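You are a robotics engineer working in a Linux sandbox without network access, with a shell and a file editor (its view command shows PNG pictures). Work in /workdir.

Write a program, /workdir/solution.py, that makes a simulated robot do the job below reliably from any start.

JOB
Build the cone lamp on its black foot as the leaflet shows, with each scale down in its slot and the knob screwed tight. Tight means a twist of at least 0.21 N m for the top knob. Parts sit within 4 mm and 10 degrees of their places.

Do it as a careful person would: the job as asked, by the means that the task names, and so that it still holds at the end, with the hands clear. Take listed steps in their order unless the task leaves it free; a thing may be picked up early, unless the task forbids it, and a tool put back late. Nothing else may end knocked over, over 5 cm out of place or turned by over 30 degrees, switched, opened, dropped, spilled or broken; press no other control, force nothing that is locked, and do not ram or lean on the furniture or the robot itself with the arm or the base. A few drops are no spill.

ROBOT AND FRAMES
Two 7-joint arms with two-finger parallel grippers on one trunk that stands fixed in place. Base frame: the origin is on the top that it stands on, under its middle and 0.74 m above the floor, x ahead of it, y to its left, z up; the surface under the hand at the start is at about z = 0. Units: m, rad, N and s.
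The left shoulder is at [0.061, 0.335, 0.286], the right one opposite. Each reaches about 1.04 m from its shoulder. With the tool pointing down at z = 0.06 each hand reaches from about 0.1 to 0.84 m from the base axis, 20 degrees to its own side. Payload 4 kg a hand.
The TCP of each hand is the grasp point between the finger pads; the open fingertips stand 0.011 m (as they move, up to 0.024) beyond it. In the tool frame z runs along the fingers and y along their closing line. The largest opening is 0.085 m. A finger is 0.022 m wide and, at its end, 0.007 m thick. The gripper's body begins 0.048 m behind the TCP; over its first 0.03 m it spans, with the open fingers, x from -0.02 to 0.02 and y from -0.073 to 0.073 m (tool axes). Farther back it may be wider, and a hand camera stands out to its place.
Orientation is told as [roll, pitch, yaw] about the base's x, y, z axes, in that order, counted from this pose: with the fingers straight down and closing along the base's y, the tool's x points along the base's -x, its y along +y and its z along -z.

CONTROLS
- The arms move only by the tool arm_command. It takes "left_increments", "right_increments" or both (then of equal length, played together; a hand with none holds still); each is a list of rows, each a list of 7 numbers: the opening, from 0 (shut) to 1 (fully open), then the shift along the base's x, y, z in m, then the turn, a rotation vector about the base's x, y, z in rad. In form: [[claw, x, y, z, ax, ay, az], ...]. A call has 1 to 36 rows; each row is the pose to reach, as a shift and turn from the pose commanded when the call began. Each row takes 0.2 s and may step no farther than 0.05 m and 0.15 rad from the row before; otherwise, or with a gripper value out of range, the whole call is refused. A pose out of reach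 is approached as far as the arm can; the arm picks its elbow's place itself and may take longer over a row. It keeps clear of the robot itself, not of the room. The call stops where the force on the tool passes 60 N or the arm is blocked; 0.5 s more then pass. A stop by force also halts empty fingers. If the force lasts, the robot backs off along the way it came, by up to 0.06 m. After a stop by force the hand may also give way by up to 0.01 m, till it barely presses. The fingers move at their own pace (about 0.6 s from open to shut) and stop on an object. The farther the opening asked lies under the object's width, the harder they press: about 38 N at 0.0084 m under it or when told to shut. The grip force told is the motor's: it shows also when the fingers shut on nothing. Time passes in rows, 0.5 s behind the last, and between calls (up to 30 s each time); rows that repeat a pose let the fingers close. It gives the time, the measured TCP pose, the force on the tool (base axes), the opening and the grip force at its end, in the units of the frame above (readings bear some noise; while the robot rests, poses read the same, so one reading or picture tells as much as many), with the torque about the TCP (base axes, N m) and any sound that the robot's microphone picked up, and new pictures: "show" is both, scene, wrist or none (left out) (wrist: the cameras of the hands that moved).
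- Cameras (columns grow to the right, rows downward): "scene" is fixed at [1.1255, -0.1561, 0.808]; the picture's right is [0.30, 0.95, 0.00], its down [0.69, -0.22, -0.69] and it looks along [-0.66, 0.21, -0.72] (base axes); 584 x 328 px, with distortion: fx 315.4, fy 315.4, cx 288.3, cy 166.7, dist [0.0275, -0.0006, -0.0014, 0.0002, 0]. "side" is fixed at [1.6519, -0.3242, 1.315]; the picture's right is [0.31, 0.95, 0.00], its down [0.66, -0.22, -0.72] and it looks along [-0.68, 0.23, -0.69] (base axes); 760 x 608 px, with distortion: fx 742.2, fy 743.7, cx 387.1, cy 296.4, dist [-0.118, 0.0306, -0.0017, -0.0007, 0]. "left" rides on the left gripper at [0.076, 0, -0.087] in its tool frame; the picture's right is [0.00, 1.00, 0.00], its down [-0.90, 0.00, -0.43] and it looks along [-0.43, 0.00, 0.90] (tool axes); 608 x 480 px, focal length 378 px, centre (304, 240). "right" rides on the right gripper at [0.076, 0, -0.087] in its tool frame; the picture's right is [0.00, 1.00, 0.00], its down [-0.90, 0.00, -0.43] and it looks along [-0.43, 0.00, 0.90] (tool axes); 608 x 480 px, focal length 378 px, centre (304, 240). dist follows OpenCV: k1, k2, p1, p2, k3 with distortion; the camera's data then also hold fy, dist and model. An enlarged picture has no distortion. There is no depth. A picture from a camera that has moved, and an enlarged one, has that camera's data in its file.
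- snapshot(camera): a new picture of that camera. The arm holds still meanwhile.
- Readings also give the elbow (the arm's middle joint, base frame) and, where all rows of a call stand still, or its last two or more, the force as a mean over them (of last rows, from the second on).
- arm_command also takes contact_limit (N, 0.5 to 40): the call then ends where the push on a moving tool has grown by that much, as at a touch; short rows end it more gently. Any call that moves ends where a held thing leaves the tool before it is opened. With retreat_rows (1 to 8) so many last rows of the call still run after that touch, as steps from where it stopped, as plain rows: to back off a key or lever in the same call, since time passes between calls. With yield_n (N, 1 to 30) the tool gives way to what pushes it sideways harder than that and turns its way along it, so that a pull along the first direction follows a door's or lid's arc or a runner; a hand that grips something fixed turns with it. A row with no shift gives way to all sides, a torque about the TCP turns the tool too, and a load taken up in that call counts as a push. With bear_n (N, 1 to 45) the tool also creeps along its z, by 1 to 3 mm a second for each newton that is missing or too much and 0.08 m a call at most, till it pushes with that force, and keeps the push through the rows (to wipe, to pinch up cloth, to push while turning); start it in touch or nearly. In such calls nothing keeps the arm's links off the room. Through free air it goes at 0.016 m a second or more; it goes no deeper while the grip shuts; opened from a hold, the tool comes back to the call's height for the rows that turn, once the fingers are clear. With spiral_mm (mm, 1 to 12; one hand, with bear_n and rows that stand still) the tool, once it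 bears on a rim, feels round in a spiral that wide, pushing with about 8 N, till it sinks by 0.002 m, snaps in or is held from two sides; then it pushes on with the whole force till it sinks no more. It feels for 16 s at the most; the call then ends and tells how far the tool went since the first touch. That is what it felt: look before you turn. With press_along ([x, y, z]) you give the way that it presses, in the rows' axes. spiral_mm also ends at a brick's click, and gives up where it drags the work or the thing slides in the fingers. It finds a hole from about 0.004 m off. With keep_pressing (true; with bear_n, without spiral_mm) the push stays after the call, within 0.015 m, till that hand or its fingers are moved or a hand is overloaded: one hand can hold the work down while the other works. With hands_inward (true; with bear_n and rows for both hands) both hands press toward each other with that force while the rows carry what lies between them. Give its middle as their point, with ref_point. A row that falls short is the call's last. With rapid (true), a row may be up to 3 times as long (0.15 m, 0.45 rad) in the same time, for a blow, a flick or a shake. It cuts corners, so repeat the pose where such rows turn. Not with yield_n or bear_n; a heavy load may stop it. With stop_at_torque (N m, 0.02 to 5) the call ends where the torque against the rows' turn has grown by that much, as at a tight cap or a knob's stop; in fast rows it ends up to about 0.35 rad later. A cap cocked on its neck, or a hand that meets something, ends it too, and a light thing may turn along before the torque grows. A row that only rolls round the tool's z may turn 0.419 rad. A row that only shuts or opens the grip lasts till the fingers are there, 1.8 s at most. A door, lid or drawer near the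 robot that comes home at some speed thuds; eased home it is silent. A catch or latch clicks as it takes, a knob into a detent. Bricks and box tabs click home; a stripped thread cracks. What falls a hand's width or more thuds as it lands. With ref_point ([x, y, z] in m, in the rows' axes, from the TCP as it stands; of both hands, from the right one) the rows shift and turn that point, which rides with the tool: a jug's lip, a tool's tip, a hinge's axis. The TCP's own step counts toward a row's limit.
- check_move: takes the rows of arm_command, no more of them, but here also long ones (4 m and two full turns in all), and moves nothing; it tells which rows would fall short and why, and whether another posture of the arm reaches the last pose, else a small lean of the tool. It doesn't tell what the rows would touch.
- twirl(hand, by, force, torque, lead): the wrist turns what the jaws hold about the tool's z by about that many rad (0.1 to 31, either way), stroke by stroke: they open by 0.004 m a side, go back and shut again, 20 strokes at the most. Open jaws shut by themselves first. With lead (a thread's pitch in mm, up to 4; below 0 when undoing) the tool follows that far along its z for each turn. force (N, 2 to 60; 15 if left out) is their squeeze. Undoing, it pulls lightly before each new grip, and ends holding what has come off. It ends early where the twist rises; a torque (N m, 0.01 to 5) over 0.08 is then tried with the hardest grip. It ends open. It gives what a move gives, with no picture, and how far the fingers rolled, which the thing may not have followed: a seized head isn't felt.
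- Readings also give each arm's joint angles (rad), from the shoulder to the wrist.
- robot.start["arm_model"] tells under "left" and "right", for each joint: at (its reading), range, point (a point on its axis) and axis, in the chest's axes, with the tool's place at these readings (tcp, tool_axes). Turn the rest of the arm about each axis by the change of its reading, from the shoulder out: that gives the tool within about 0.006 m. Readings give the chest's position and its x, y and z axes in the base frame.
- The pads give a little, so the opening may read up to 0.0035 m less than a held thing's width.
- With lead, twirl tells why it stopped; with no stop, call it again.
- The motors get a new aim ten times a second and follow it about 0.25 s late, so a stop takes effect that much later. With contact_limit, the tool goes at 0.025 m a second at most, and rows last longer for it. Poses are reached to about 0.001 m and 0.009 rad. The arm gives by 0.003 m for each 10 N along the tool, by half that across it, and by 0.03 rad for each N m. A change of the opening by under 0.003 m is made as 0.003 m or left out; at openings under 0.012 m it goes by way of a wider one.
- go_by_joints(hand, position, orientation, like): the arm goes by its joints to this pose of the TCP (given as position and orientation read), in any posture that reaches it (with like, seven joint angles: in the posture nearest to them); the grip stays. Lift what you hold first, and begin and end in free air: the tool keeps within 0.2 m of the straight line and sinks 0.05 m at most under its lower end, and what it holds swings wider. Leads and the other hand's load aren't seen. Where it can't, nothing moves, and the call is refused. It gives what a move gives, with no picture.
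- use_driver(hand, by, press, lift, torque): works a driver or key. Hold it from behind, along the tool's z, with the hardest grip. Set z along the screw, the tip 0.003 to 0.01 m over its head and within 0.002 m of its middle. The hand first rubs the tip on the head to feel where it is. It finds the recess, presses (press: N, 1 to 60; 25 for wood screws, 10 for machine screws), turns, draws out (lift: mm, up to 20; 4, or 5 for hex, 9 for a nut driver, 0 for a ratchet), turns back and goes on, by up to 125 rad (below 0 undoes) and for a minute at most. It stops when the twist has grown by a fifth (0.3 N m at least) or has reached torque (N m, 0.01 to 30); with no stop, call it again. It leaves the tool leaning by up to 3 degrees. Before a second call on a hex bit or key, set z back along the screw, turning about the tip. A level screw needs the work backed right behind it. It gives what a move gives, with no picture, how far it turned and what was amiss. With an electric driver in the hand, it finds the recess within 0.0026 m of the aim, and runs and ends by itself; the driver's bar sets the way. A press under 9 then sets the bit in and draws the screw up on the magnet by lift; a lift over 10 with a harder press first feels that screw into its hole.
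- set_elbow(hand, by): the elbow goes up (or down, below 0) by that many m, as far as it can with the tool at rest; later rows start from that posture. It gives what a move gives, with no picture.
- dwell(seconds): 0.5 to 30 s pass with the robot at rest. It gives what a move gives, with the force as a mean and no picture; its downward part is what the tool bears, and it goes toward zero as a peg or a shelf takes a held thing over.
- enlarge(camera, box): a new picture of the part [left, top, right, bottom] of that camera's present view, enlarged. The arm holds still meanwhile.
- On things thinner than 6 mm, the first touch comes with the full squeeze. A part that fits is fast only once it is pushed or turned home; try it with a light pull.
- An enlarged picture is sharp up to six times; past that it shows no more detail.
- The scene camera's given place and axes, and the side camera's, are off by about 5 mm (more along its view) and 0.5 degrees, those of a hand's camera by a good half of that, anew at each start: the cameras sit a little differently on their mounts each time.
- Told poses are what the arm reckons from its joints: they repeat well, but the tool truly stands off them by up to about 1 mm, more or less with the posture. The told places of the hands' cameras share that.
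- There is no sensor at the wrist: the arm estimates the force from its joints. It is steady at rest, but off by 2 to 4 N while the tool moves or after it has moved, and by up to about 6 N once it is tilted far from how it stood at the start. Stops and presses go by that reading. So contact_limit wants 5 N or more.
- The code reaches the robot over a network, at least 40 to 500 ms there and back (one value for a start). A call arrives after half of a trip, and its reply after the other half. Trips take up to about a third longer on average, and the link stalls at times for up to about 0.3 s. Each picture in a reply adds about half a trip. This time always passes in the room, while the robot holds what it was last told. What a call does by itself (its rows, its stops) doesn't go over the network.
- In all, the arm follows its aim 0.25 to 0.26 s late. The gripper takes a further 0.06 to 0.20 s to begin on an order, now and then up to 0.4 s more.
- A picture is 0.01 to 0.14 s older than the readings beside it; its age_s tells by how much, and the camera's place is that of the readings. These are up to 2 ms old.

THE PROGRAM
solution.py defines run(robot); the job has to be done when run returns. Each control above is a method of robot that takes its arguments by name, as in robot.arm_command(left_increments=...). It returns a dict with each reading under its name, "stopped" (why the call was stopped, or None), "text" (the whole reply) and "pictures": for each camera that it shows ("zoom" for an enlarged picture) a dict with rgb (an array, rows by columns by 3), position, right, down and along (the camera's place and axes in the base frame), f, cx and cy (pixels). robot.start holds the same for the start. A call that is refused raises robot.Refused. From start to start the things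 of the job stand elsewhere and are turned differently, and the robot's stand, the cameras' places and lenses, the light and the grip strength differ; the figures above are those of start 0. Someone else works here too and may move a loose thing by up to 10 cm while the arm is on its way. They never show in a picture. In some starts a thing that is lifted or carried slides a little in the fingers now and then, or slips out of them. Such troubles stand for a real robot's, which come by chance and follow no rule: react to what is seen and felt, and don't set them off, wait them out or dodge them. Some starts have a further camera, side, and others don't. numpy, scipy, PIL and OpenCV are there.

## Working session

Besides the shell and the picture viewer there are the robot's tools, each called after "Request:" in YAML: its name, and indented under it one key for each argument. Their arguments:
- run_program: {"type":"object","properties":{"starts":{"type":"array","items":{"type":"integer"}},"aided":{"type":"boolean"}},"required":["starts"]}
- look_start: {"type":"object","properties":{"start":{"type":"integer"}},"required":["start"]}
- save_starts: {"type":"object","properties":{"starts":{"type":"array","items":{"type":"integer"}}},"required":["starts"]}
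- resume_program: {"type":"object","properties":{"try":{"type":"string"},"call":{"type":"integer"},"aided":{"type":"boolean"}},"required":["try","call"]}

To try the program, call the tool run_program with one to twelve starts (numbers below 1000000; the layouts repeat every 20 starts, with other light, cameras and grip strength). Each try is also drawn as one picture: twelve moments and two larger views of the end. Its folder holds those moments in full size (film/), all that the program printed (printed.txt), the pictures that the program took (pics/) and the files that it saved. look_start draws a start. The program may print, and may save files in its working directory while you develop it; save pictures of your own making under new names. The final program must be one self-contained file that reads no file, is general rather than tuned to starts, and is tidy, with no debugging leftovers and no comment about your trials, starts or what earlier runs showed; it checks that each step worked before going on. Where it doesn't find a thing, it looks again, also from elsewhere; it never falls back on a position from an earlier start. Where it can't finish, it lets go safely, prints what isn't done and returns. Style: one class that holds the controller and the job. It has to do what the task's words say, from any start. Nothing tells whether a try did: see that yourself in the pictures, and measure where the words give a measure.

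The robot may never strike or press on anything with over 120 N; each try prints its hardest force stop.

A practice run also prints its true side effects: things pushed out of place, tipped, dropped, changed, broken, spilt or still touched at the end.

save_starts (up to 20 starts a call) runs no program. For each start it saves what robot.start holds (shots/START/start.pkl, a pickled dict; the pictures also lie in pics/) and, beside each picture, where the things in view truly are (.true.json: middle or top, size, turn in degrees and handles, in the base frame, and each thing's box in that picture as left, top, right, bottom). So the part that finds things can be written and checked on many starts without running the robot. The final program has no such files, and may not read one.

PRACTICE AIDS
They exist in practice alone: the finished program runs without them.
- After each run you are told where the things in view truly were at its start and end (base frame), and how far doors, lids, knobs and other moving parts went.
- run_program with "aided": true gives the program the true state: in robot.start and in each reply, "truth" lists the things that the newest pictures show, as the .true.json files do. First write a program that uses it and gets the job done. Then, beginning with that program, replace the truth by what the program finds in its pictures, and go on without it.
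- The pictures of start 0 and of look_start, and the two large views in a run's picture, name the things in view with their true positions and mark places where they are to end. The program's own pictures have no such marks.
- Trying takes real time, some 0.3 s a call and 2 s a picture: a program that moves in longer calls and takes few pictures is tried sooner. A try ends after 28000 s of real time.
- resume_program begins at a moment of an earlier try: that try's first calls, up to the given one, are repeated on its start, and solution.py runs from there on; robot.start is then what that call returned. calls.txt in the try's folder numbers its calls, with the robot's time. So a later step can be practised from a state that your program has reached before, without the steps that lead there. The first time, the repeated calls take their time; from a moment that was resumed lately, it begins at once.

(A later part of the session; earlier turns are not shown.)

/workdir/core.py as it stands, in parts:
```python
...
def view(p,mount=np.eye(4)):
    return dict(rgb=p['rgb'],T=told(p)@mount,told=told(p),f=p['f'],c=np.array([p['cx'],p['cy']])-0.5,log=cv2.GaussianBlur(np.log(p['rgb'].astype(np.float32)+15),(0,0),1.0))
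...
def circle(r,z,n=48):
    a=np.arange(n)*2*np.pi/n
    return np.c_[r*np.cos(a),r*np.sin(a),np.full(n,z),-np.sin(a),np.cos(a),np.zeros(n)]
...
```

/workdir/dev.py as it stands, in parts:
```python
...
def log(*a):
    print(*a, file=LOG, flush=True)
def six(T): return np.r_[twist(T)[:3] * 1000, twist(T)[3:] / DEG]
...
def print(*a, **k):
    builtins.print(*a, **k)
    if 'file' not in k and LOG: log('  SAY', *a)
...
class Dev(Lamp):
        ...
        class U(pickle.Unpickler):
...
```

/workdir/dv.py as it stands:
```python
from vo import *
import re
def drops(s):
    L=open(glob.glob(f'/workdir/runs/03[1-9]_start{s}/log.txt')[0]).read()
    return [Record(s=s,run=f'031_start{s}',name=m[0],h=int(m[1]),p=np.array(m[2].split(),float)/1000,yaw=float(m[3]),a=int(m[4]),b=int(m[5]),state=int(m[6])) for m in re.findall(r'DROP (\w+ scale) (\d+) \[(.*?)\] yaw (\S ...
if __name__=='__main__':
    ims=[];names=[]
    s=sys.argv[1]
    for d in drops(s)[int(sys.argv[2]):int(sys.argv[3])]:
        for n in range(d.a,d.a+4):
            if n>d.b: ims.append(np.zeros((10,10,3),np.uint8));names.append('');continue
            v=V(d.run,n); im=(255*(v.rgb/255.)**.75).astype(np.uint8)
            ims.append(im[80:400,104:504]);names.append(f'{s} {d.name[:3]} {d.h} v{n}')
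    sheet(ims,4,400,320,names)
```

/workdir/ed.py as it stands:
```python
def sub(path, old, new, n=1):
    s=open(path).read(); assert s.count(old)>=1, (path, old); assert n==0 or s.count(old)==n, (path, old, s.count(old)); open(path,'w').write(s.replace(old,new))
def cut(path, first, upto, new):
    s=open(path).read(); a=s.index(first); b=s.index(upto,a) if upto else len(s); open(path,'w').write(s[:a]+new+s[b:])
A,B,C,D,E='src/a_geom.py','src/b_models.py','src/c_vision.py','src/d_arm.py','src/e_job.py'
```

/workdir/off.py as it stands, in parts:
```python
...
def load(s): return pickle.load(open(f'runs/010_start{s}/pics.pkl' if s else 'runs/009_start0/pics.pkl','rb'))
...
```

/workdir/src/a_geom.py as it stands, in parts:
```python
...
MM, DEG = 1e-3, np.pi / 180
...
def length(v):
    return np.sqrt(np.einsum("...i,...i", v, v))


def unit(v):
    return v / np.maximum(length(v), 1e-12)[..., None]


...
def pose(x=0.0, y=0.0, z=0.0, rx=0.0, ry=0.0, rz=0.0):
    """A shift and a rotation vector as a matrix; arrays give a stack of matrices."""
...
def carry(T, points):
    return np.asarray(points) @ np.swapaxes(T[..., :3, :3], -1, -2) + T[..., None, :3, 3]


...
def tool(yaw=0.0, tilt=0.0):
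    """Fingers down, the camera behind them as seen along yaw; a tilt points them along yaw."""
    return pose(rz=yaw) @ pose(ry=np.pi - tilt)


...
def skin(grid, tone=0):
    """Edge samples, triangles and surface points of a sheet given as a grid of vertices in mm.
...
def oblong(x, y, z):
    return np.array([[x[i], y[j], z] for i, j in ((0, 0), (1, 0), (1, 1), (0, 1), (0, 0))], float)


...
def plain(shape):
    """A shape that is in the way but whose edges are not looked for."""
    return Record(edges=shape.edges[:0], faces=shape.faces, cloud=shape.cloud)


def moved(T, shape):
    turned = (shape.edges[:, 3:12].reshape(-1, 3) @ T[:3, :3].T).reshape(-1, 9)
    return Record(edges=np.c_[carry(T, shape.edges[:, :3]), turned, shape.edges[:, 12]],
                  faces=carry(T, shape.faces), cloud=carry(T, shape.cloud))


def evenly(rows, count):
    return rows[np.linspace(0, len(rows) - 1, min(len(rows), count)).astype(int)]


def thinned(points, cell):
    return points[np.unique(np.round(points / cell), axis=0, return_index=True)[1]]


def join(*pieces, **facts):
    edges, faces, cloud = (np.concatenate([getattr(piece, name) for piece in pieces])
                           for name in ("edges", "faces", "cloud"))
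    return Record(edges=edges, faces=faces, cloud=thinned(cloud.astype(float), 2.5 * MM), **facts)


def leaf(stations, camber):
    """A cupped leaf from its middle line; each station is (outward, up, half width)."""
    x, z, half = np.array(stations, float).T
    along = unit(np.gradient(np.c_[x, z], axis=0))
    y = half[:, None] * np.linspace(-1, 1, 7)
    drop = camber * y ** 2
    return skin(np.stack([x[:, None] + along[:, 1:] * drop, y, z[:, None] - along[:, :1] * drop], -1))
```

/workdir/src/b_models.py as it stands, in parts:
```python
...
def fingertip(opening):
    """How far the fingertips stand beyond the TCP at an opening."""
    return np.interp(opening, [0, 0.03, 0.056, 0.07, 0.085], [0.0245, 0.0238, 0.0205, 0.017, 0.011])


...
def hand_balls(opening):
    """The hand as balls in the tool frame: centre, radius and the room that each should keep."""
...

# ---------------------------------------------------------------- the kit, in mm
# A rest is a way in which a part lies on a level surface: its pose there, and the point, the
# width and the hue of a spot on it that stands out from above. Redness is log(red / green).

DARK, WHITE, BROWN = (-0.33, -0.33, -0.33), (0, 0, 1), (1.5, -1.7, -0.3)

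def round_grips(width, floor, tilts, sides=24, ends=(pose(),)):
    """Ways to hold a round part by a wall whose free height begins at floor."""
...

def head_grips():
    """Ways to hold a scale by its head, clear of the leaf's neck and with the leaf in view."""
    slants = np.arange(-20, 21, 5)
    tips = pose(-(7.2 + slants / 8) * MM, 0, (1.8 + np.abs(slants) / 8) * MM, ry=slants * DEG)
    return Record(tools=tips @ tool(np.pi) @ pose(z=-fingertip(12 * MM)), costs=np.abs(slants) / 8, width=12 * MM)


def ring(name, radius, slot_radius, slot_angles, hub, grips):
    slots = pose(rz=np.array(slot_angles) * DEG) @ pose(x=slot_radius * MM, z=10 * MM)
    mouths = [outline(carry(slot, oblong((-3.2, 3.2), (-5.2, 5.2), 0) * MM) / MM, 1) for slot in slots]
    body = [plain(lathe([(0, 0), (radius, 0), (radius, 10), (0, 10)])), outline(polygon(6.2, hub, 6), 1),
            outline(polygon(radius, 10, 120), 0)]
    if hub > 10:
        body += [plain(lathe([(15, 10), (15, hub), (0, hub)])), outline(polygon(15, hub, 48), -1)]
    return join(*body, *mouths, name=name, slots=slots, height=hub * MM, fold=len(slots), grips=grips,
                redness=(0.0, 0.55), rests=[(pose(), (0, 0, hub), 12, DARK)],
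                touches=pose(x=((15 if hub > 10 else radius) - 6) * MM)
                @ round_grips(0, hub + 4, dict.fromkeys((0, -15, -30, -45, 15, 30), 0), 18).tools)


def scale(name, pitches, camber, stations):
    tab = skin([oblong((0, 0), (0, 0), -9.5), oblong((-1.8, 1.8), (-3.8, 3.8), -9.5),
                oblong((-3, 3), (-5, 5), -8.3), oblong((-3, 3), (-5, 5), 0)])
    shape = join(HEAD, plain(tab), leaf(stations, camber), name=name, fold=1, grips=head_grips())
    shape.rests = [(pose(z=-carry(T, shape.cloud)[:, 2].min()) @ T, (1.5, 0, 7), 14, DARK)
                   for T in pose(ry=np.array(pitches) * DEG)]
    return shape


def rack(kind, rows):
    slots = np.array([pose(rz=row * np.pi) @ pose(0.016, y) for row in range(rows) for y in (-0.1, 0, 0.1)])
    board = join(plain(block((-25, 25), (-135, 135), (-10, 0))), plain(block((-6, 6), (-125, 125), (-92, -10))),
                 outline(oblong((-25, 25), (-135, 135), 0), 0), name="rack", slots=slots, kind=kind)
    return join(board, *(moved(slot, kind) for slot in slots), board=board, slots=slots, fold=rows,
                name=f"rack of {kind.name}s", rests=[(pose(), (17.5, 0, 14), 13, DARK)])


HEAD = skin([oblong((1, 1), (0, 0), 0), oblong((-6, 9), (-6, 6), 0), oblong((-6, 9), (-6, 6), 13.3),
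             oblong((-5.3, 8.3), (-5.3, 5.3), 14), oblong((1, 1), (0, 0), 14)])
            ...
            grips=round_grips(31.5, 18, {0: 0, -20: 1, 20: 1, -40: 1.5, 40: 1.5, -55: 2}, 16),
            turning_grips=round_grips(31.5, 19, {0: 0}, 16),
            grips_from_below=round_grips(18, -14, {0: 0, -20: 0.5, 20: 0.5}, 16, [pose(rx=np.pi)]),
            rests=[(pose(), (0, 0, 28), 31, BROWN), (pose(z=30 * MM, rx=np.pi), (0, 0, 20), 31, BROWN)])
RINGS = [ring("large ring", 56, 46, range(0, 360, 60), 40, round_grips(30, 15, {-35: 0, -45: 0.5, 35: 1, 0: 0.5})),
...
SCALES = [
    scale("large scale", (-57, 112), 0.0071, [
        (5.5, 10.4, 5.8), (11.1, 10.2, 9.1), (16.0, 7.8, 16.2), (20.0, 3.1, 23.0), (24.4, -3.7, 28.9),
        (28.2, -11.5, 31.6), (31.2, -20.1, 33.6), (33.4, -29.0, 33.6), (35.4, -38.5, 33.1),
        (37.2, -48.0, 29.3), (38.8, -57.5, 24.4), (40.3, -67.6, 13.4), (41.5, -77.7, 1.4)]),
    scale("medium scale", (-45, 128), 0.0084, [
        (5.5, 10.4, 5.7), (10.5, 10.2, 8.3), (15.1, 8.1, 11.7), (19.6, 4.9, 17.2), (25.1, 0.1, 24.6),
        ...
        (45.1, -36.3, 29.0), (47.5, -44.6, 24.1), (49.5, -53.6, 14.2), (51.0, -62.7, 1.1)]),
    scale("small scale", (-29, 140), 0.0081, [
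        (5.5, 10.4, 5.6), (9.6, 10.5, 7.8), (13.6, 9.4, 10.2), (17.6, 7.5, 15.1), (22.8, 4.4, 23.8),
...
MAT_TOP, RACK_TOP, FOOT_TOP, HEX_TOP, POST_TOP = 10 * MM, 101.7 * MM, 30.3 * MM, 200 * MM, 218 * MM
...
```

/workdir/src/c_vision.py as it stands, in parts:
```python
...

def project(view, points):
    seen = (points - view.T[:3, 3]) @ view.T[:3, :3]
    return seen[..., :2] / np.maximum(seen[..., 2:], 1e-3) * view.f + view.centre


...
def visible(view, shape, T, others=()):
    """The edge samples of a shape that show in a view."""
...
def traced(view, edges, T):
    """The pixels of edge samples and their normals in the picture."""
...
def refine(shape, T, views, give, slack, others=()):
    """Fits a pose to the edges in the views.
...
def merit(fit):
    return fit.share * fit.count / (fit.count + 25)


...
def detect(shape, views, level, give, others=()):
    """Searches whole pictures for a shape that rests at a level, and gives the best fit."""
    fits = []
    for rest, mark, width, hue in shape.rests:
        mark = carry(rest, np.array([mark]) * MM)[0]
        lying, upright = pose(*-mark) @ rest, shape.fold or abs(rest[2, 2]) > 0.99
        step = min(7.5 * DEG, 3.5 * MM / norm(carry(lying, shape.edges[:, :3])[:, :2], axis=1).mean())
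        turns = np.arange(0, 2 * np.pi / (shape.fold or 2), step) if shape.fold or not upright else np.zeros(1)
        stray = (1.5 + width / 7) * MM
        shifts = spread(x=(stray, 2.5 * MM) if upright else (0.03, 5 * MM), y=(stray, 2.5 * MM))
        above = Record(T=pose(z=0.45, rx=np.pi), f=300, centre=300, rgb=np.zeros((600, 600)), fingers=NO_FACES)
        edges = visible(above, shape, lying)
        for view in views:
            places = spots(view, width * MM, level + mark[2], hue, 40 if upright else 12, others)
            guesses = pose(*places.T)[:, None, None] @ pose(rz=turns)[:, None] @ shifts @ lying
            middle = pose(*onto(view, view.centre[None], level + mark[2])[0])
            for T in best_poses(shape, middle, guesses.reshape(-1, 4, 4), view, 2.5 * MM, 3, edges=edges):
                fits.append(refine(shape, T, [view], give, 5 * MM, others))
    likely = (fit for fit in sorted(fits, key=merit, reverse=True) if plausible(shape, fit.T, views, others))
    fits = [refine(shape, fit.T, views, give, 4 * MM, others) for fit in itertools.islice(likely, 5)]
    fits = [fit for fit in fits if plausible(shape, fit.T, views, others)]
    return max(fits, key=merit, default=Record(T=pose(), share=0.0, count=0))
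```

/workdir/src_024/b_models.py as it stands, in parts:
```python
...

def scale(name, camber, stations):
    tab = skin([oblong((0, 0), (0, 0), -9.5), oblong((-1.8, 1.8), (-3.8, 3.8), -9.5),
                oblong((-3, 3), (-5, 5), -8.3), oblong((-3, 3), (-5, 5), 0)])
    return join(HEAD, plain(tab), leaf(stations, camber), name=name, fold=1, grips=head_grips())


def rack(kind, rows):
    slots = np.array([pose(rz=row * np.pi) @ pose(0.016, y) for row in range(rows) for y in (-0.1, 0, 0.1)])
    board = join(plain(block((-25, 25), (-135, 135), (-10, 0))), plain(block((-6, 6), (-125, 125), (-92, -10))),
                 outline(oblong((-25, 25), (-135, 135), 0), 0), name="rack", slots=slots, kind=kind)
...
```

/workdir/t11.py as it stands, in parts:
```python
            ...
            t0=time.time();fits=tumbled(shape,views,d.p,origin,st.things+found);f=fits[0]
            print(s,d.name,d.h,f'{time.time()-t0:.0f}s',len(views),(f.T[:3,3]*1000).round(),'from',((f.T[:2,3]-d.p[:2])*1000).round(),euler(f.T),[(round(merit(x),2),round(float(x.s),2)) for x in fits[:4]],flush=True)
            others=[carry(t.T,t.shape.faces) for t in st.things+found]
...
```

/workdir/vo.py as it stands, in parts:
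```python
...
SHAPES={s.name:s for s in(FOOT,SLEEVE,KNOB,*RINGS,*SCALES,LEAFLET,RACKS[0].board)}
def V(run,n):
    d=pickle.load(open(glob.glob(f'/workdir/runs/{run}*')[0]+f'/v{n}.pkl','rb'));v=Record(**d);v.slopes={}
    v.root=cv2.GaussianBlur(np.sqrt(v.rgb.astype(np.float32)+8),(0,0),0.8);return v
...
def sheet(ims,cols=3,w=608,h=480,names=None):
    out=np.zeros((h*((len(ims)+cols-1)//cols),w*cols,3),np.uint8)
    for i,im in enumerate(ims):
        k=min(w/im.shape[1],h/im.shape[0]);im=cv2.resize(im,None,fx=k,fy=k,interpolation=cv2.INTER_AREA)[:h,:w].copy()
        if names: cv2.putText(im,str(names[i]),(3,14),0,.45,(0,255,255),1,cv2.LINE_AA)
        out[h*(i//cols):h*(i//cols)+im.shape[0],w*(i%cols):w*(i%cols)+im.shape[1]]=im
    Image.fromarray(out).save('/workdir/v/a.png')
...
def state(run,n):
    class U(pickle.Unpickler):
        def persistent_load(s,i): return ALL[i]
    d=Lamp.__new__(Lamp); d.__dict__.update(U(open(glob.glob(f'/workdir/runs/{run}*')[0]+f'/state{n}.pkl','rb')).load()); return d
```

View /workdir/v/a.png

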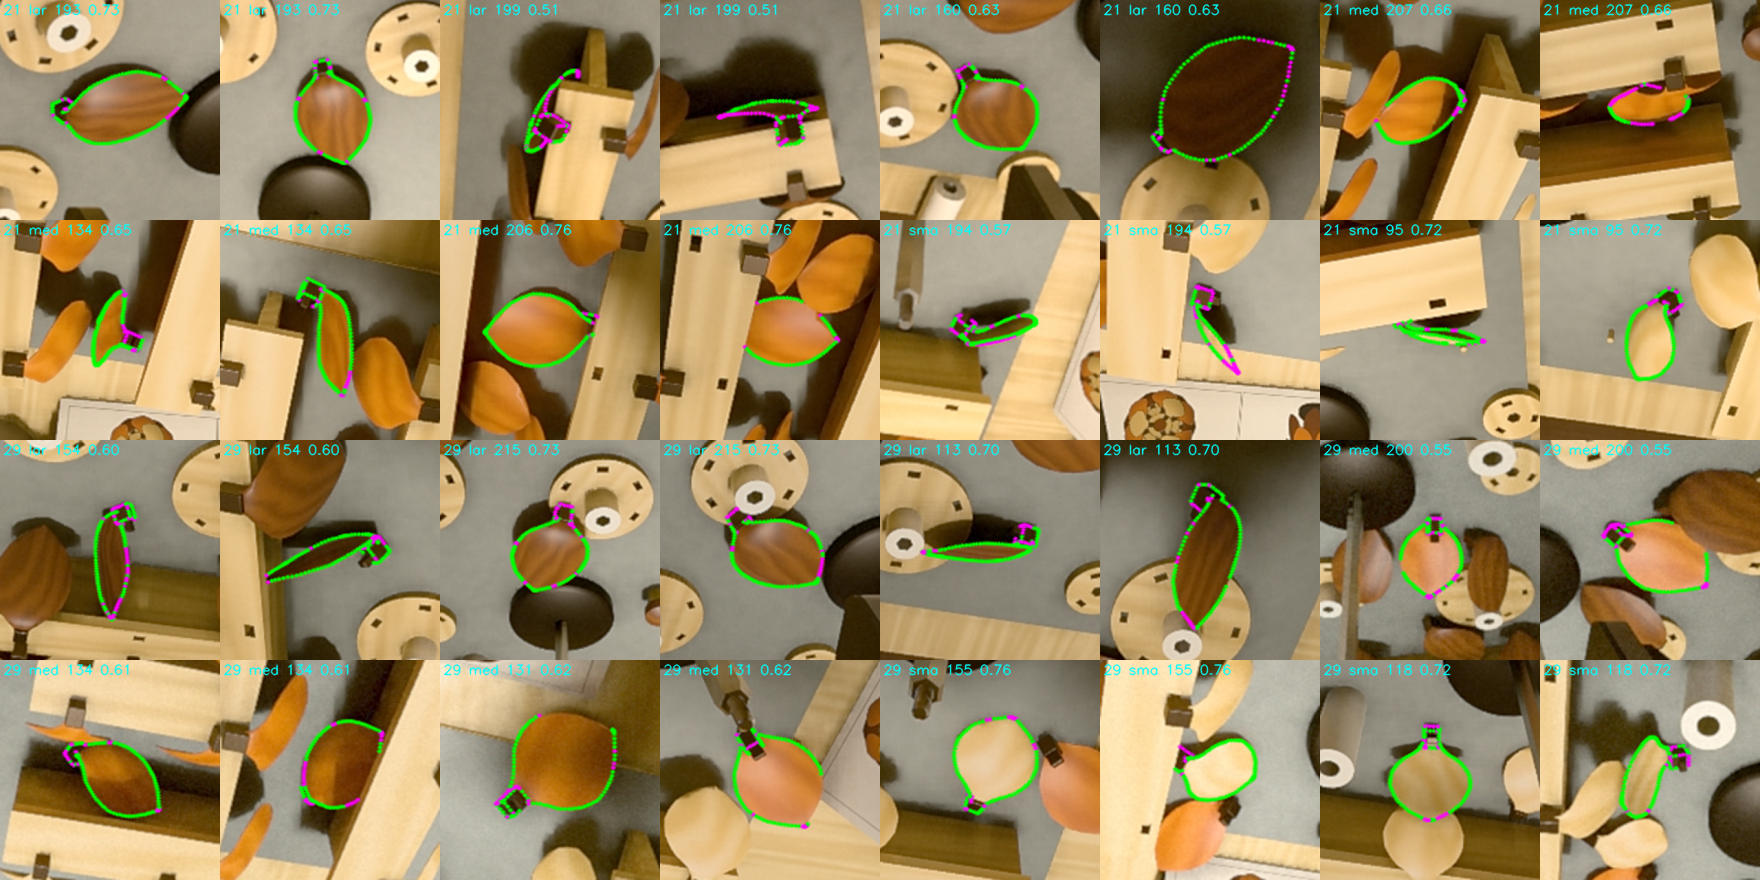

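```bash
cd /workdir && sed -i 's/(round(merit(x),2),round(float(x.s),2))/round(float(merit(x)),2)/' t11.py && time python t11.py 20 22
```

```text
20 large scale 18 4s 2 [ 686. -220.  100.] from [ 1. -1.] [135.   0.  -0.] [0.56, 0.56, 0.56, 0.56]
20 large scale 63 7s 4 [ 638. -313.  100.] from [-0.  1.] [-44.   1.   0.] [0.68, 0.68, 0.68, 0.68]
20 large scale 52 4s 2 [ 779. -172.  100.] from [0. 0.] [-45.   1.   0.] [0.65, 0.64, 0.64, 0.31]
20 medium scale 29 7s 4 [295. 311. 101.] from [ 0. -1.] [135.  -1.   1.] [0.68, 0.68, 0.68, 0.68]
20 medium scale 37 7s 4 [154. 171. 102.] from [ 0. -1.] [136.  -1.   0.] [0.77, 0.76, 0.76, 0.76]
20 medium scale 49 7s 4 [250. 215. 106.] from [ 3. -3.] [-46.  50.  -0.] [0.53, 0.53, 0.52, 0.52]
20 small scale 14 7s 4 [272.  53. 101.] from [-1. -0.] [-46.  -1.   1.] [0.64, 0.64, 0.35, 0.35]
20 small scale 44 7s 4 [418. 189. 107.] from [ 5. -4.] [-46.  67.  -2.] [0.54, 0.54, 0.54, 0.53]
22 large scale 26 4s 2 [ 755. -149.  100.] from [ 0. -2.] [135.   0.  -0.] [0.7, 0.7, 0.7, 0.7]
22 large scale 43 7s 4 [ 614. -290.  101.] from [ 1. -1.] [134.   0.   0.] [0.7, 0.7, 0.69, 0.69]
22 large scale 63 4s 2 [ 712. -258.   95.] from [  4. -16.] [-43.  22.  12.] [0.4, 0.32, 0.3, 0.3]
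22 medium scale 56 7s 4 [224. 242. 107.] from [-0.  1.] [136.  16.   3.] [0.66, 0.65, 0.65, 0.65]
22 medium scale 23 7s 4 [177. 147. 102.] from [-1. -0.] [-46.  -0.   0.] [0.71, 0.71, 0.71, 0.71]
22 medium scale 14 7s 4 [319. 287. 106.] from [ 0. -2.] [-45.  12.   1.] [0.68, 0.68, 0.68, 0.68]
22 small scale 67 7s 4 [366. -33.  16.] from [ 93. -86.] [  63.  -89. -120.] [0.78, 0.56, 0.54, 0.49]
22 small scale 31 7s 4 [503. 140.  18.] from [ 89. -53.] [-69. -30.  -0.] [0.72, 0.72, 0.72, 0.72]
real	1m41.530s
user	1m40.578s
sys	0m0.916s
```

View /workdir/v/a.png

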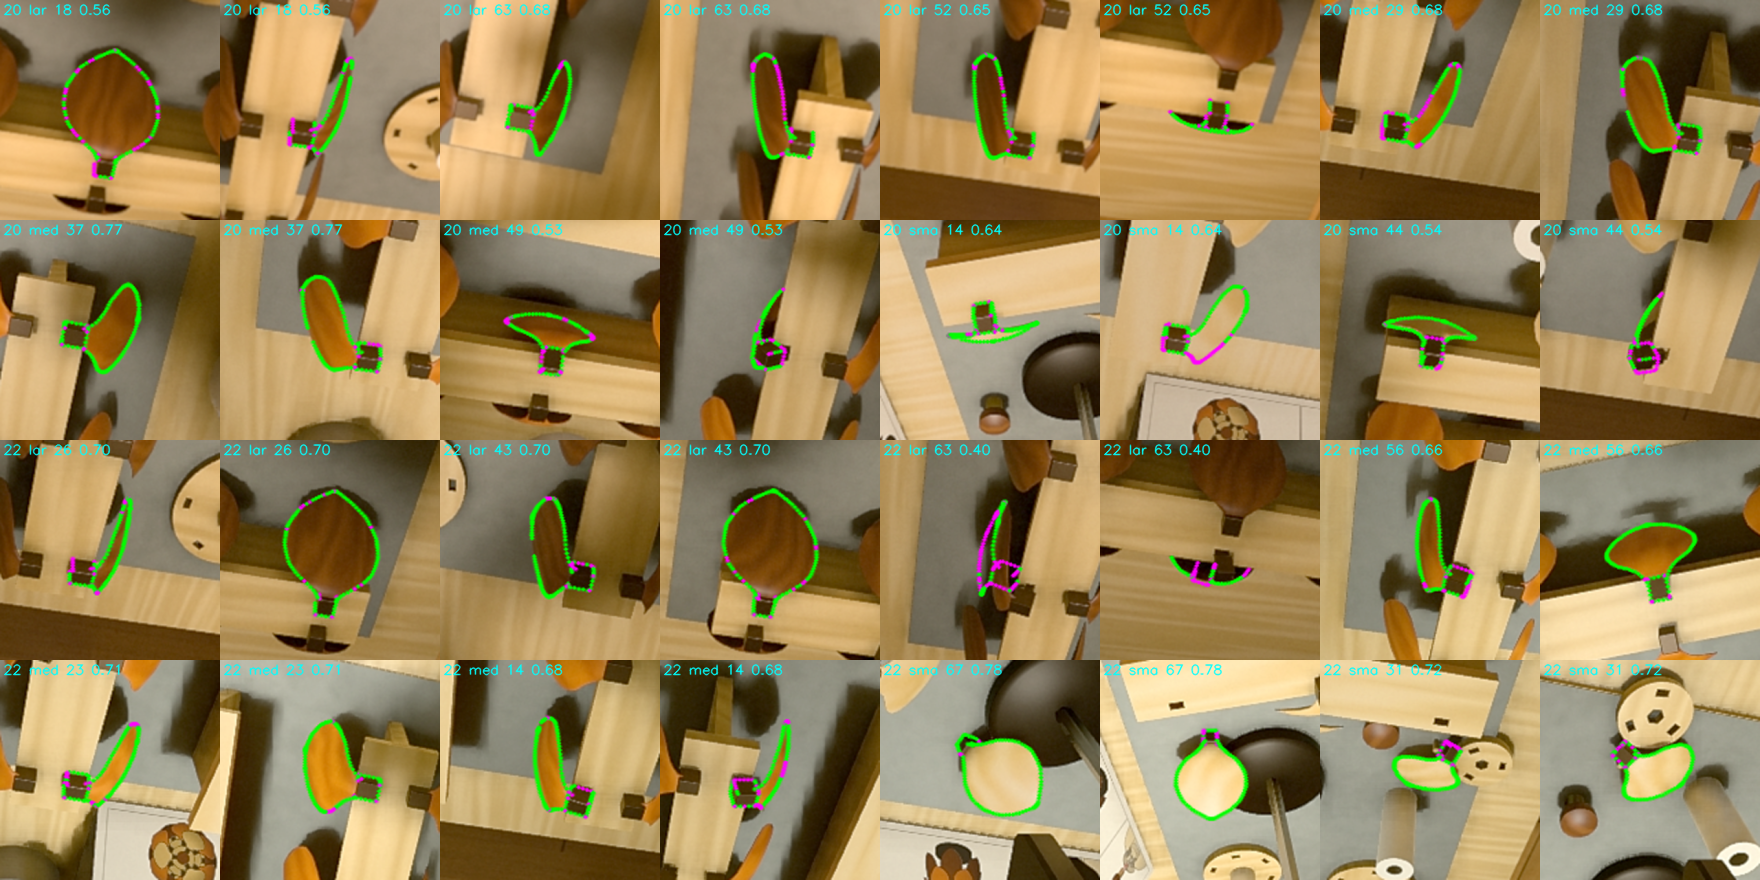

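```bash
cd /workdir && rm -rf src_029 && cp -r src src_029
cat > p1.py <<'EOF'
from ed import *
sub(A,'''def thinned(points, cell):
    return points[np.unique(np.round(points / cell), axis=0, return_index=True)[1]]
''','''def thinned(rows, cell):
    return rows[np.unique(np.round(rows[:, :3] / cell), axis=0, return_index=True)[1]]
''')
cut(A,'def leaf(stations, camber):',None,'''def leaf(stations, camber):
    """The vertices of a cupped leaf from its middle line; each station is (outward, up, half width)."""
    x, z, half = np.array(stations, float).T
    along = unit(np.gradient(np.c_[x, z], axis=0))
    y = half[:, None] * np.linspace(-1, 1, 7)
    drop = camber * y ** 2
    return np.stack([x[:, None] + along[:, 1:] * drop, y, z[:, None] - along[:, :1] * drop], -1)

''')
sub(B,'''# ---------------------------------------------------------------- the kit, in mm
''','''def crowding(gaps, room):
    """A cost for the worst of some gaps that should each keep some room."""
    worst = np.maximum(1 - gaps / room, 0).max(-1, initial=0)
    return 5 * worst ** 2 + 50 * (worst > 1)


def clash(tools, opening, other_tool, other_opening):
    """For poses of one hand, a cost for coming close to the other hand."""
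    ours, theirs = hand_balls(opening), hand_balls(other_opening)
    gaps = length(carry(inv(other_tool) @ tools, ours[:, :3])[:, :, None] - theirs[:, :3]) - theirs[:, 3]
    return crowding(gaps.min(-1) - ours[:, 3], 2 * ours[:, 4])


# ---------------------------------------------------------------- the kit, in mm
''')
sub(B,'''# width and the hue of a spot on it that stands out from above. Redness is log(red / green).
''','''# width and the hue of a spot on it that stands out from above. Redness is log(red / green).
# A makeshift is a kind of grip that only serves to pass a part to the other hand.
''')
cut(B,'def head_grips():','def ring(','''def head_grips(slants):
    """Ways to hold a scale by its head, clear of the leaf's neck and with the leaf in view."""
    back = 7.2 + slants / 8 + np.minimum(slants + 20, 0) / 10
    tips = pose(-back * MM, 0, (1.8 + np.abs(slants) / 8) * MM, ry=slants * DEG)
    return Record(tools=tips @ tool(np.pi) @ pose(z=-fingertip(12 * MM)), costs=np.abs(slants) / 8, width=12 * MM)


def leaf_grips(grid):
    """Ways to hold a scale across its leaf, and ways to pinch the leaf's rim."""
    def ways(frames, slants, width, depth):
        tips = np.array(frames)[:, None, None] @ pose(ry=slants * DEG)[:, None] @ pose(rz=np.array([0, np.pi]))
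        return Record(tools=tips.reshape(-1, 4, 4) @ pose(z=depth - fingertip(width)), width=width,
                      costs=np.tile(np.repeat(np.abs(np.sin(slants * DEG)), 2), len(frames)))

    grid = grid * MM
    along = unit(np.gradient(grid, axis=0))
    width, rims = 2 * grid[:, -1, 1].max(), []
    widest = grid[:, -1, 1] > width / 2 - 0.3 * MM
    x, _, z = along[widest, -1].mean(0)
    middle = pose(*(grid[widest, -1].mean(0) * (1, 0, 1)), ry=np.arctan2(-z, x))
    for row, (edge, inner) in itertools.product(range(5, 10), ((0, 1), (-1, -2))):
        inward = unit(grid[row, inner] - grid[row, edge])
        normal = unit(np.cross(inward, along[row, inner]))
        rims.append(pose(*grid[row, edge]))
        rims[-1][:3, :3] = np.c_[np.cross(normal, inward), normal, inward]
    slants = np.arange(-45, 46, 15)
    return [ways([middle], np.r_[slants, slants + 180], width, 6 * MM), ways(rims, slants[1:-1], 3 * MM, 13 * MM)]


''')
cut(B,'def scale(name','def rack(','''def scale(name, camber, stations):
    tab = skin([oblong((0, 0), (0, 0), -9.5), oblong((-1.8, 1.8), (-3.8, 3.8), -9.5),
                oblong((-3, 3), (-5, 5), -8.3), oblong((-3, 3), (-5, 5), 0)])
    grid, grips = leaf(stations, camber), head_grips(np.arange(-20, 21, 5))
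    return join(HEAD, plain(tab), skin(grid), name=name, grips=grips, passing_grips=grips,
                steep_grips=head_grips(np.arange(-45, 21, 5)), makeshifts=leaf_grips(grid))


''')
sub(B,'''            turning_grips=round_grips(31.5, 19, {0: 0}, 16),
            grips_from_below=round_grips(18, -14, {0: 0, -20: 0.5, 20: 0.5}, 16, [pose(rx=np.pi)]),
''','''            turning_grips=round_grips(31.5, 19, {0: 0}, 16), passing_grips=round_grips(31.5, 19, {0: 0}, 16),
            makeshifts=[round_grips(18, -14, {0: 0, -20: 0.5, 20: 0.5}, 16, [pose(rx=np.pi)])],
''')
sub(B,' (-57, 112),','');sub(B,' (-45, 128),','');sub(B,' (-29, 140),','')
open(C,'a').write('''

def unexplained(view, known):
    """For eight directions, the pixels from each spot to an edge that no known thing accounts for."""
    slopes = np.array([cv2.Sobel(view.root, cv2.CV_32F, k, 1 - k) for k in (1, 0)])
    gx, gy = np.take_along_axis(slopes, (slopes ** 2).sum(0).argmax(-1)[None, ..., None], -1)[..., 0]
    edges, screens = cv2.Canny(np.int16(gx * 100), np.int16(gy * 100), 100, 200, L2gradient=True), faces_of(known)
    for thing in known:
        for pixel in project(view, carry(thing.T, visible(view, thing.shape, thing.T, screens)[:, :3])):
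            cv2.circle(edges, np.int32(pixel + 0.5), 3, 0, -1)
    return np.array([cv2.distanceTransform(np.uint8((edges == 0) | (np.cos(2 * np.arctan2(gy, gx) - k * np.pi / 4) < 0.8)),
                                           cv2.DIST_L2, 3) for k in range(8)])


def nearness(view, distances, edges, poses, slack):
    """For many poses, how much nearer than by chance the samples lie to such edges."""
    near, scores = np.exp(-0.5 * (distances / slack) ** 2), []
    near = np.pad(near - cv2.GaussianBlur(near.mean(0), (0, 0), 3 * slack + 6), ((0, 0), (1, 1), (1, 1)))
    for chunk in np.array_split(poses, len(poses) // 2000 + 1):
        pixels, normal = traced(view, edges, chunk)
        direction = np.int32(np.arctan2(normal[..., 1], normal[..., 0]) * (8 / np.pi) + 8.5) % 8
        columns, rows = np.moveaxis(np.int32(np.clip(pixels + 1.5, 0, np.float32(near.shape[:0:-1]) - 1)), -1, 0)
        scores.append(near[direction, rows, columns].mean(1))
    return np.concatenate(scores)


def tumbled(shape, views, perches, reach, known, chance):
    """Searches for a shape that may lie any way: on the mat within reach of the first perch, or caught on one."""
    middle = pose(*shape.cloud.mean(0))
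    centred, distances = moved(inv(middle), shape), [unexplained(view, known) for view in views]
    edges = evenly(thinned(centred.edges[~centred.edges[:, 6:12].any(1)], 8 * MM), 36)
    lying = pose(0, 0, 0, *Rotation.from_quat(chance.normal(size=(250000, 4))).as_rotvec().T)
    lying[:, :2, 3] = chance.normal(perches[0][:2, 3], reach, (len(lying), 2))
    lying[:, 2, 3] = MAT_TOP - (lying[:, 2, :3] @ thinned(centred.cloud, 15 * MM).T).min(1)
    caught = [T @ pose(*chance.normal(0, (0.008, 0.008, 0.004, 0.2, 0.5, 0.3), (20000, 6)).T) @ middle for T in perches]
    fits, screens = [], faces_of(known)
    for poses in (lying, np.concatenate(caught)):
        for slack, keep in ((9, 1000), (7, 700), (5, 330), (4, 170), (3, 100), (2, 100), (1.5, 8)):
            poses = poses[np.argsort(-sum(nearness(*seen, edges, poses, slack) for seen in zip(views, distances)))]
            cells = np.round(np.c_[poses[:, :3, 3] / 0.015, 1.5 * poses[:, :3, 0], 1.5 * poses[:, :3, 2]])
            best = poses[np.sort(np.unique(cells, axis=0, return_index=True)[1])[:keep]]
            jolts = chance.normal(0, np.repeat([0.5 * MM, 0.016], 3) * slack, (20000 // keep, len(best), 6))
            poses = np.concatenate([best, *(best @ pose(*np.moveaxis(jolts, -1, 0)))])
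        fits += [refine(shape, T @ inv(middle), views, np.repeat([5 * MM, 0.1], 3), 3 * MM, screens) for T in best]
    taken = cKDTree(np.concatenate([carry(thing.T, thing.shape.cloud) for thing in known]))
    fits = [fit for fit in fits if np.median(taken.query(carry(fit.T, shape.cloud))[0]) > 4 * MM]
    return max(fits, key=merit, default=NO_FIT)
''')
sub(C,'default=Record(T=pose(), share=0.0, count=0))','default=NO_FIT)')
sub(C,'''def project(view, points):''','''NO_FIT = Record(T=pose(), share=0.0, count=0)


def faces_of(things):
    return [carry(thing.T, thing.shape.faces) for thing in things]


def project(view, points):''')
EOF
python p1.py && cat > t12.py <<'EOF'
from dv import *
import time
def euler(T): return Rotation.from_matrix(T[:3,:3]).as_euler('ZYX',degrees=True).round()
old={**pickle.load(open('tumb_21_29.pkl','rb')),**pickle.load(open('tumb_20_22.pkl','rb'))}
res={};rng=np.random.default_rng(1)
for s in sys.argv[1:]:
    found=[]
    for d in drops(s):
        st=state(d.run,d.state);views=[V(d.run,n) for n in range(d.a,d.b+1)];shape=SHAPES[d.name]
        v0=V(d.run,d.a-1);prev=[T for n,T in v0.things if n==d.name];now=[t.T for t in st.things if t.shape is shape]
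        origin=max(prev,key=lambda T:min([norm(T[:3,3]-U[:3,3]) for U in now]+[9]))
        t0=time.time();f=tumbled(shape,views,[pose(*d.p[:2],.05),origin],.07,st.things+found,rng);o=old[(s,d.state)]
        print(s,d.name,d.h,f'{time.time()-t0:.0f}s',(f.T[:3,3]*1000).round(),euler(f.T),f'{merit(f):.2f} old {merit(o):.2f}',six(inv(o.T)@f.T).round(),flush=True)
        if merit(f)>.3: found.append(Record(shape=shape,T=f.T))
        res[(s,d.state)]=f
pickle.dump(res,open('tumb2_'+'_'.join(sys.argv[1:])+'.pkl','wb'))
EOF
(python t12.py 20 22 > o1.txt 2>&1 &) ; python t12.py 21 29; sleep 5; cat o1.txt
```

```text
21 large scale 193 8s [ 553. -117.   14.] [160. -71.  -1.] 0.73 old 0.73 [ 0.  0.  0. -0.  0. -0.]
21 large scale 199 8s [ 439. -230.   46.] [ 27.   7. -82.] 0.31 old 0.51 [-124. -147. -121. -119.  -68.   57.]
21 large scale 160 5s [584. -40.  14.] [ 96. -70.  -2.] 0.62 old 0.63 [ 0.  0.  0.  0.  0. -0.]
21 medium scale 207 8s [323. 248.  50.] [-47. -35.  -3.] 0.54 old 0.66 [ 33.   0. -65. 160.  -1.  83.]
21 medium scale 134 8s [221.  59.  23.] [ 119.    1. -139.] 0.65 old 0.65 [-0. -0. -0.  0. -0.  0.]
21 medium scale 206 8s [257. 214.  15.] [-39. -71.   2.] 0.75 old 0.76 [ 0.  0.  0. -0.  0.  0.]
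21 small scale 194 8s [282.  31.  16.] [-144.  -39.   90.] 0.58 old 0.57 [-0. -1. -0.  1. -0.  1.]
21 small scale 95 8s [432. 139.  17.] [-18. -39.  90.] 0.72 old 0.72 [ 0.  0.  0. -0.  0. -0.]
29 large scale 154 8s [ 624. -192.   21.] [-96.  -1. 142.] 0.60 old 0.60 [ 0. -0.  0. -0.  0.  0.]
29 large scale 215 8s [ 519. -148.   24.] [105. -70.   1.] 0.73 old 0.73 [-0. -0. -0. -0. -0.  0.]
29 large scale 113 8s [ 638. -174.   14.] [-11. -70.   0.] 0.72 old 0.70 [ -22.  -27. -152.   47.    1.  -31.]
29 medium scale 200 8s [533. -33.  26.] [ -57.   37. -179.] 0.55 old 0.55 [-0.  0. -0.  0. -0. -0.]
29 medium scale 134 8s [301. 125.  29.] [ 115.    4. -102.] 0.30 old 0.61 [ 29.   7. -44.  -4. -30.  35.]
29 medium scale 131 8s [300. -26.  25.] [-175.   37. -180.] 0.62 old 0.62 [ 0.  0.  1.  0.  1. -0.]
29 small scale 155 8s [297.  43.  17.] [-57. -31.  -1.] 0.76 old 0.76 [-0.  0. -0.  0. -0. -0.]
29 small scale 118 8s [409.  67.  25.] [144. -18. 180.] 0.72 old 0.72 [ 0.  0.  0. -0.  0. -0.]
20 large scale 18 4s [ 686. -220.  100.] [135.   0.  -0.] 0.57 old 0.56 [-0.  0. -0.  0. -0. -0.]
20 large scale 63 8s [ 638. -313.  100.] [-44.   1.   0.] 0.68 old 0.68 [ 0. -0. -0.  0.  0.  0.]
20 large scale 52 4s [ 779. -172.  100.] [-45.   1.   0.] 0.64 old 0.65 [-0.  0.  0. -0.  0. -0.]
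20 medium scale 29 8s [295. 311. 101.] [135.  -1.   1.] 0.68 old 0.68 [ 0. -0.  0.  0.  0.  0.]
20 medium scale 37 8s [154. 171. 102.] [136.  -1.   0.] 0.77 old 0.77 [ 0. -0. -0. -0.  0.  0.]
20 medium scale 49 8s [250. 215. 106.] [-46.  50.  -0.] 0.52 old 0.53 [ 0.  0. -0. -0. -0. -0.]
20 small scale 14 7s [272.  53. 101.] [-46.  -1.   1.] 0.64 old 0.64 [-0. -0.  0. -0.  0.  0.]
20 small scale 44 8s [418. 189. 106.] [-46.  67.  -2.] 0.54 old 0.54 [ 0. -0. -0. -0. -0.  0.]
22 large scale 26 4s [ 755. -149.  100.] [135.   0.  -0.] 0.71 old 0.70 [ 0.  0.  0. -0. -0.  0.]
22 large scale 43 8s [ 614. -290.  101.] [134.   0.   0.] 0.70 old 0.70 [ 0. -0.  0. -0.  0.  0.]
22 large scale 63 5s [ 709. -243.  106.] [-47.  12.  -9.] 0.72 old 0.40 [-16.  10.   4. -19.  -9.  -4.]
22 medium scale 56 8s [224. 242. 107.] [136.  16.   3.] 0.66 old 0.66 [-0.  0. -0. -0. -0. -0.]
22 medium scale 23 8s [177. 147. 102.] [-46.  -0.   0.] 0.71 old 0.71 [ 0. -0. -0.  0.  0.  0.]
22 medium scale 14 8s [319. 287. 106.] [-45.  12.   1.] 0.68 old 0.68 [ 0. -0.  0.  0.  0. -0.]
22 small scale 67 8s [366. -33.  16.] [  66.  -89. -123.] 0.77 old 0.78 [ 0.  0.  0. -0.  0. -0.]
22 small scale 31 8s [503. 140.  18.] [-69. -30.  -0.] 0.72 old 0.72 [-0.  0. -0. -0. -0. -0.]
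```

```bash
cd /workdir && cat > t13.py <<'EOF'
from dv import *
import time
def euler(T): return Rotation.from_matrix(T[:3,:3]).as_euler('ZYX',degrees=True).round()
old={**pickle.load(open('tumb_21_29.pkl','rb')),**pickle.load(open('tumb_20_22.pkl','rb'))}
old[('22',125)]=pickle.load(open('tumb2_20_22.pkl','rb'))[('22',125)]
for sh in SCALES:
    e=thinned(sh.edges[~sh.edges[:,6:12].any(1)],8*MM);print(len(e),(e[:,0]<.0095).sum())
for s,k in [[('21',1),('21',3),('22',2)],[('29',4),('21',6),('29',3)]][int(sys.argv[1])]:
    D=drops(s);d=D[k];found=[Record(shape=SHAPES[e.name],T=old[(s,e.state)].T) for e in D[:k]]
    st=state(d.run,d.state);views=[V(d.run,n) for n in range(d.a,d.b+1)];shape=SHAPES[d.name]
    v0=V(d.run,d.a-1);prev=[T for n,T in v0.things if n==d.name];now=[t.T for t in st.things if t.shape is shape]
    origin=max(prev,key=lambda T:min([norm(T[:3,3]-U[:3,3]) for U in now]+[9]));o=old[(s,d.state)];out=[]
    for seed in range(5):
        f=tumbled(shape,views,[pose(*d.p[:2],.05),origin],.07,st.things+found,np.random.default_rng(seed))
        out.append(f"{'OK' if norm(six(inv(o.T)@f.T))<8 else 'xx'} {f.share:.2f}/{f.count}")
    print(s,d.name,d.h,out,flush=True)
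EOF
(python t13.py 0 > o1.txt 2>&1 &) ; python t13.py 1; sleep 3; cat o1.txt
```

```text
50 17
56 17
46 17
29 medium scale 134 ['OK 0.66/285', 'xx 0.19/509', 'xx 0.22/414', 'xx 0.30/385', 'xx 0.28/365']
21 small scale 194 ['OK 0.62/357', 'OK 0.62/351', 'OK 0.63/352', 'OK 0.62/354', 'OK 0.63/351']
29 medium scale 200 ['OK 0.59/405', 'xx 0.46/253', 'OK 0.59/404', 'xx 0.46/85', 'OK 0.59/402']
50 17
56 17
46 17
21 large scale 199 ['xx 0.33/437', 'xx 0.31/449', 'xx 0.34/419', 'xx 0.31/447', 'xx 0.35/409']
21 medium scale 207 ['xx 0.58/270', 'xx 0.60/262', 'xx 0.59/266', 'OK 0.72/255', 'xx 0.59/263']
22 large scale 63 ['xx 0.46/225', 'OK 0.80/206', 'xx 0.66/62', 'xx 0.67/61', 'xx 0.65/62']
```

```bash
cd /workdir && cat > p2.py <<'EOF'
from ed import *
cut(C,'def unexplained(view, known):',None,'''def unexplained(view, known):
    """The depth of the known things in a view, and for eight directions the way to an edge that is not theirs."""
    slopes = np.array([cv2.Sobel(view.root, cv2.CV_32F, k, 1 - k) for k in (1, 0)])
    gx, gy = np.take_along_axis(slopes, (slopes ** 2).sum(0).argmax(-1)[None, ..., None], -1)[..., 0]
    edges = cv2.Canny(np.int16(gx * 100), np.int16(gy * 100), 100, 200, L2gradient=True)
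    depth, screens = np.full(edges.shape, 9, np.float32), faces_of(known)
    for thing in known:
        for pixel in project(view, carry(thing.T, visible(view, thing.shape, thing.T, screens)[:, :3])):
            cv2.circle(edges, np.int32(pixel + 0.5), 3, 0, -1)
        points = carry(thing.T, thing.shape.cloud)
        np.minimum.at(depth, cells_of(view, project(view, points)), (points - view.T[:3, 3]) @ view.T[:3, 2])
    depth = np.pad(cv2.erode(depth, np.ones((5, 5)))[1:-1, 1:-1], 1)
    for corners in project(view, view.fingers):
        cv2.fillConvexPoly(depth, np.int32(corners), 0)
    askew = np.cos(2 * np.arctan2(gy, gx) - np.arange(8)[:, None, None] * np.pi / 4) < 0.8
    return depth, np.array([cv2.distanceTransform(np.uint8(blank), cv2.DIST_L2, 3) for blank in askew | (edges == 0)])


def cells_of(view, pixels):
    return tuple(np.int32(np.clip(pixels[..., 1 - k] + 0.5, 0, view.rgb.shape[k] - 1)) for k in (0, 1))


def nearness(view, depth, distances, edges, poses, slack):
    """For many poses, how much nearer than by chance the samples in sight lie to such edges."""
    near, scores = np.exp(-0.5 * (distances / slack) ** 2), []
    near -= cv2.GaussianBlur(near.mean(0), (0, 0), 3 * slack + 6)
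    for chunk in np.array_split(poses, len(poses) // 2000 + 1):
        pixels, normal = traced(view, edges, chunk)
        direction = np.int32(np.arctan2(normal[..., 1], normal[..., 0]) * (8 / np.pi) + 8.5) % 8
        axis, cells = (inv(view.T) @ chunk)[:, 2], cells_of(view, pixels)
        in_sight = axis[:, :3] @ edges[:, :3].T + axis[:, 3:] < depth[cells] + (5 + slack) * MM
        scores.append((near[(direction, *cells)] * in_sight).mean(1))
    return np.concatenate(scores)


def tumbled(shape, views, perches, reach, known, chance):
    """Searches for a shape that may lie any way: on the mat within reach of the first perch, or caught on one."""
    middle = pose(*shape.cloud.mean(0))
    centred, maps = moved(inv(middle), shape), [(view, *unexplained(view, known)) for view in views]
    edges = evenly(thinned(centred.edges[~centred.edges[:, 6:12].any(1)], CELL * MM), 36)
    lying = pose(0, 0, 0, *Rotation.from_quat(chance.normal(size=(250000, 4))).as_rotvec().T)
    lying[:, :2, 3] = chance.normal(perches[0][:2, 3], reach, (len(lying), 2))
    lying[:, 2, 3] = MAT_TOP - (lying[:, 2, :3] @ thinned(centred.cloud, 15 * MM).T).min(1)
    caught = [T @ pose(*chance.normal(0, (0.008, 0.008, 0.004, 0.2, 0.5, 0.3), (30000, 6)).T) @ middle for T in perches]
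    fits, screens = [], faces_of(known)
    for poses in (lying, np.concatenate(caught)):
        for slack, keep in STAGES:
            poses = poses[np.argsort(-sum(nearness(*seen, edges, poses, slack) for seen in maps))]
            kinds = np.round(np.c_[poses[:, :3, 3] / 0.015, 1.5 * poses[:, :3, 0], 1.5 * poses[:, :3, 2]])
            best = poses[np.sort(np.unique(kinds, axis=0, return_index=True)[1])[:keep]]
            jolts = chance.normal(0, np.repeat([0.5 * MM, 0.016], 3) * slack, (30, len(best), 6))
            poses = np.concatenate([best, *(best @ pose(*np.moveaxis(jolts, -1, 0)))])
        fits += [refine(shape, T @ inv(middle), views, np.repeat([5 * MM, 0.1], 3), 3 * MM, screens) for T in best]
    taken = cKDTree(np.concatenate([carry(thing.T, thing.shape.cloud) for thing in known]))
    fits = [fit for fit in fits if np.median(taken.query(carry(fit.T, shape.cloud))[0]) > 4 * MM]
    return max(fits, key=lambda fit: fit.share * fit.count / (fit.count + 150), default=NO_FIT)
CELL=12;STAGES=((8, 1500), (6, 1200), (5, 800), (4, 600), (3, 400), (2, 300), (1.5, 12))
''')
EOF
python p2.py; sed -i 's/^for sh in SCALES:/if len(sys.argv)>2: exec(sys.argv[2])\nfor sh in SCALES[:1]:/; s/,8\*MM);print/,CELL*MM);print/' t13.py; time ( (python t13.py 0 > o1.txt 2>&1 &) ; python t13.py 1; sleep 3; cat o1.txt)
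```

```text
31 6
29 medium scale 134 ['OK 0.66/286', 'OK 0.66/285', 'xx 0.29/445', 'xx 0.21/458', 'xx 0.33/365']
21 small scale 194 ['OK 0.63/352', 'OK 0.62/357', 'OK 0.62/356', 'OK 0.62/356', 'OK 0.62/354']
29 medium scale 200 ['xx 0.38/434', 'xx 0.42/488', 'xx 0.38/423', 'xx 0.37/471', 'xx 0.37/493']
31 6
21 large scale 199 ['xx 0.33/435', 'OK 0.54/376', 'xx 0.34/435', 'xx 0.39/387', 'xx 0.35/384']
21 medium scale 207 ['xx 0.59/263', 'xx 0.58/270', 'xx 0.58/268', 'xx 0.59/266', 'xx 0.58/270']
22 large scale 63 ['OK 0.80/206', 'OK 0.80/206', 'OK 0.80/206', 'OK 0.80/206', 'xx 0.32/286']
real	2m25.223s
user	2m20.063s
sys	0m1.022s
```

```bash
cd /workdir && cat > t14.py <<'EOF'
from dv import *
old={**pickle.load(open('tumb_21_29.pkl','rb')),**pickle.load(open('tumb_20_22.pkl','rb'))}
new=pickle.load(open('tumb2_21_29.pkl','rb'))
ims=[]
for s,k in [('21',1),('21',3),('29',4),('29',3)]:
    D=drops(s);d=D[k];found=[Record(shape=SHAPES[e.name],T=old[(s,e.state)].T) for e in D[:k]]
    st=state(d.run,d.state);views=[V(d.run,n) for n in range(d.a,d.b+1)];shape=SHAPES[d.name];o=old[(s,d.state)];known=st.things+found
    maps=[(v,*unexplained(v,known)) for v in views]
    edges=evenly(thinned(shape.edges[~shape.edges[:,6:12].any(1)],CELL*MM),36)
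    print(s,k,[[round(float(nearness(*m,edges,np.array([o.T]),sl)[0]),2) for m in maps] for sl in (8,5,3,1.5)])
    for v,dep,dist in maps:
        im=(255*(v.rgb/255.)**.7).astype(np.uint8);im[dist.min(0)==0]=(0,255,255)
        for u in project(v,carry(o.T,edges[:,:3])): cv2.circle(im,np.int32(u+.5),1,(0,0,255),-1)
        if (s,k)==('21',3):
            for u in project(v,carry(new[(s,d.state)].T,edges[:,:3])): cv2.circle(im,np.int32(u+.5),1,(255,0,255),-1)
        u=project(v,carry(o.T,shape.cloud).mean(0)[None])[0].astype(int).clip(0,(607,479))
        ims.append(cv2.resize(np.pad(im,((100,100),(100,100),(0,0)))[u[1]:u[1]+200,u[0]:u[0]+200],None,fx=2,fy=2,interpolation=cv2.INTER_CUBIC))
sheet(ims,4,340,340)
EOF
python t14.py
```

```text
21 1 [[0.21, 0.33, 0.51, 0.21], [0.22, 0.37, 0.51, 0.25], [0.22, 0.4, 0.46, 0.28], [0.19, 0.36, 0.3, 0.28]]
21 3 [[0.29, 0.39, 0.2, 0.4], [0.34, 0.47, 0.23, 0.46], [0.38, 0.53, 0.24, 0.52], [0.35, 0.54, 0.26, 0.54]]
29 4 [[0.36, 0.33, 0.0, 0.33], [0.43, 0.4, 0.0, 0.39], [0.51, 0.43, 0.0, 0.44], [0.57, 0.42, 0.0, 0.44]]
29 3 [[0.28, 0.25, 0.25, 0.32], [0.35, 0.29, 0.24, 0.42], [0.41, 0.3, 0.21, 0.47], [0.42, 0.3, 0.14, 0.48]]
```

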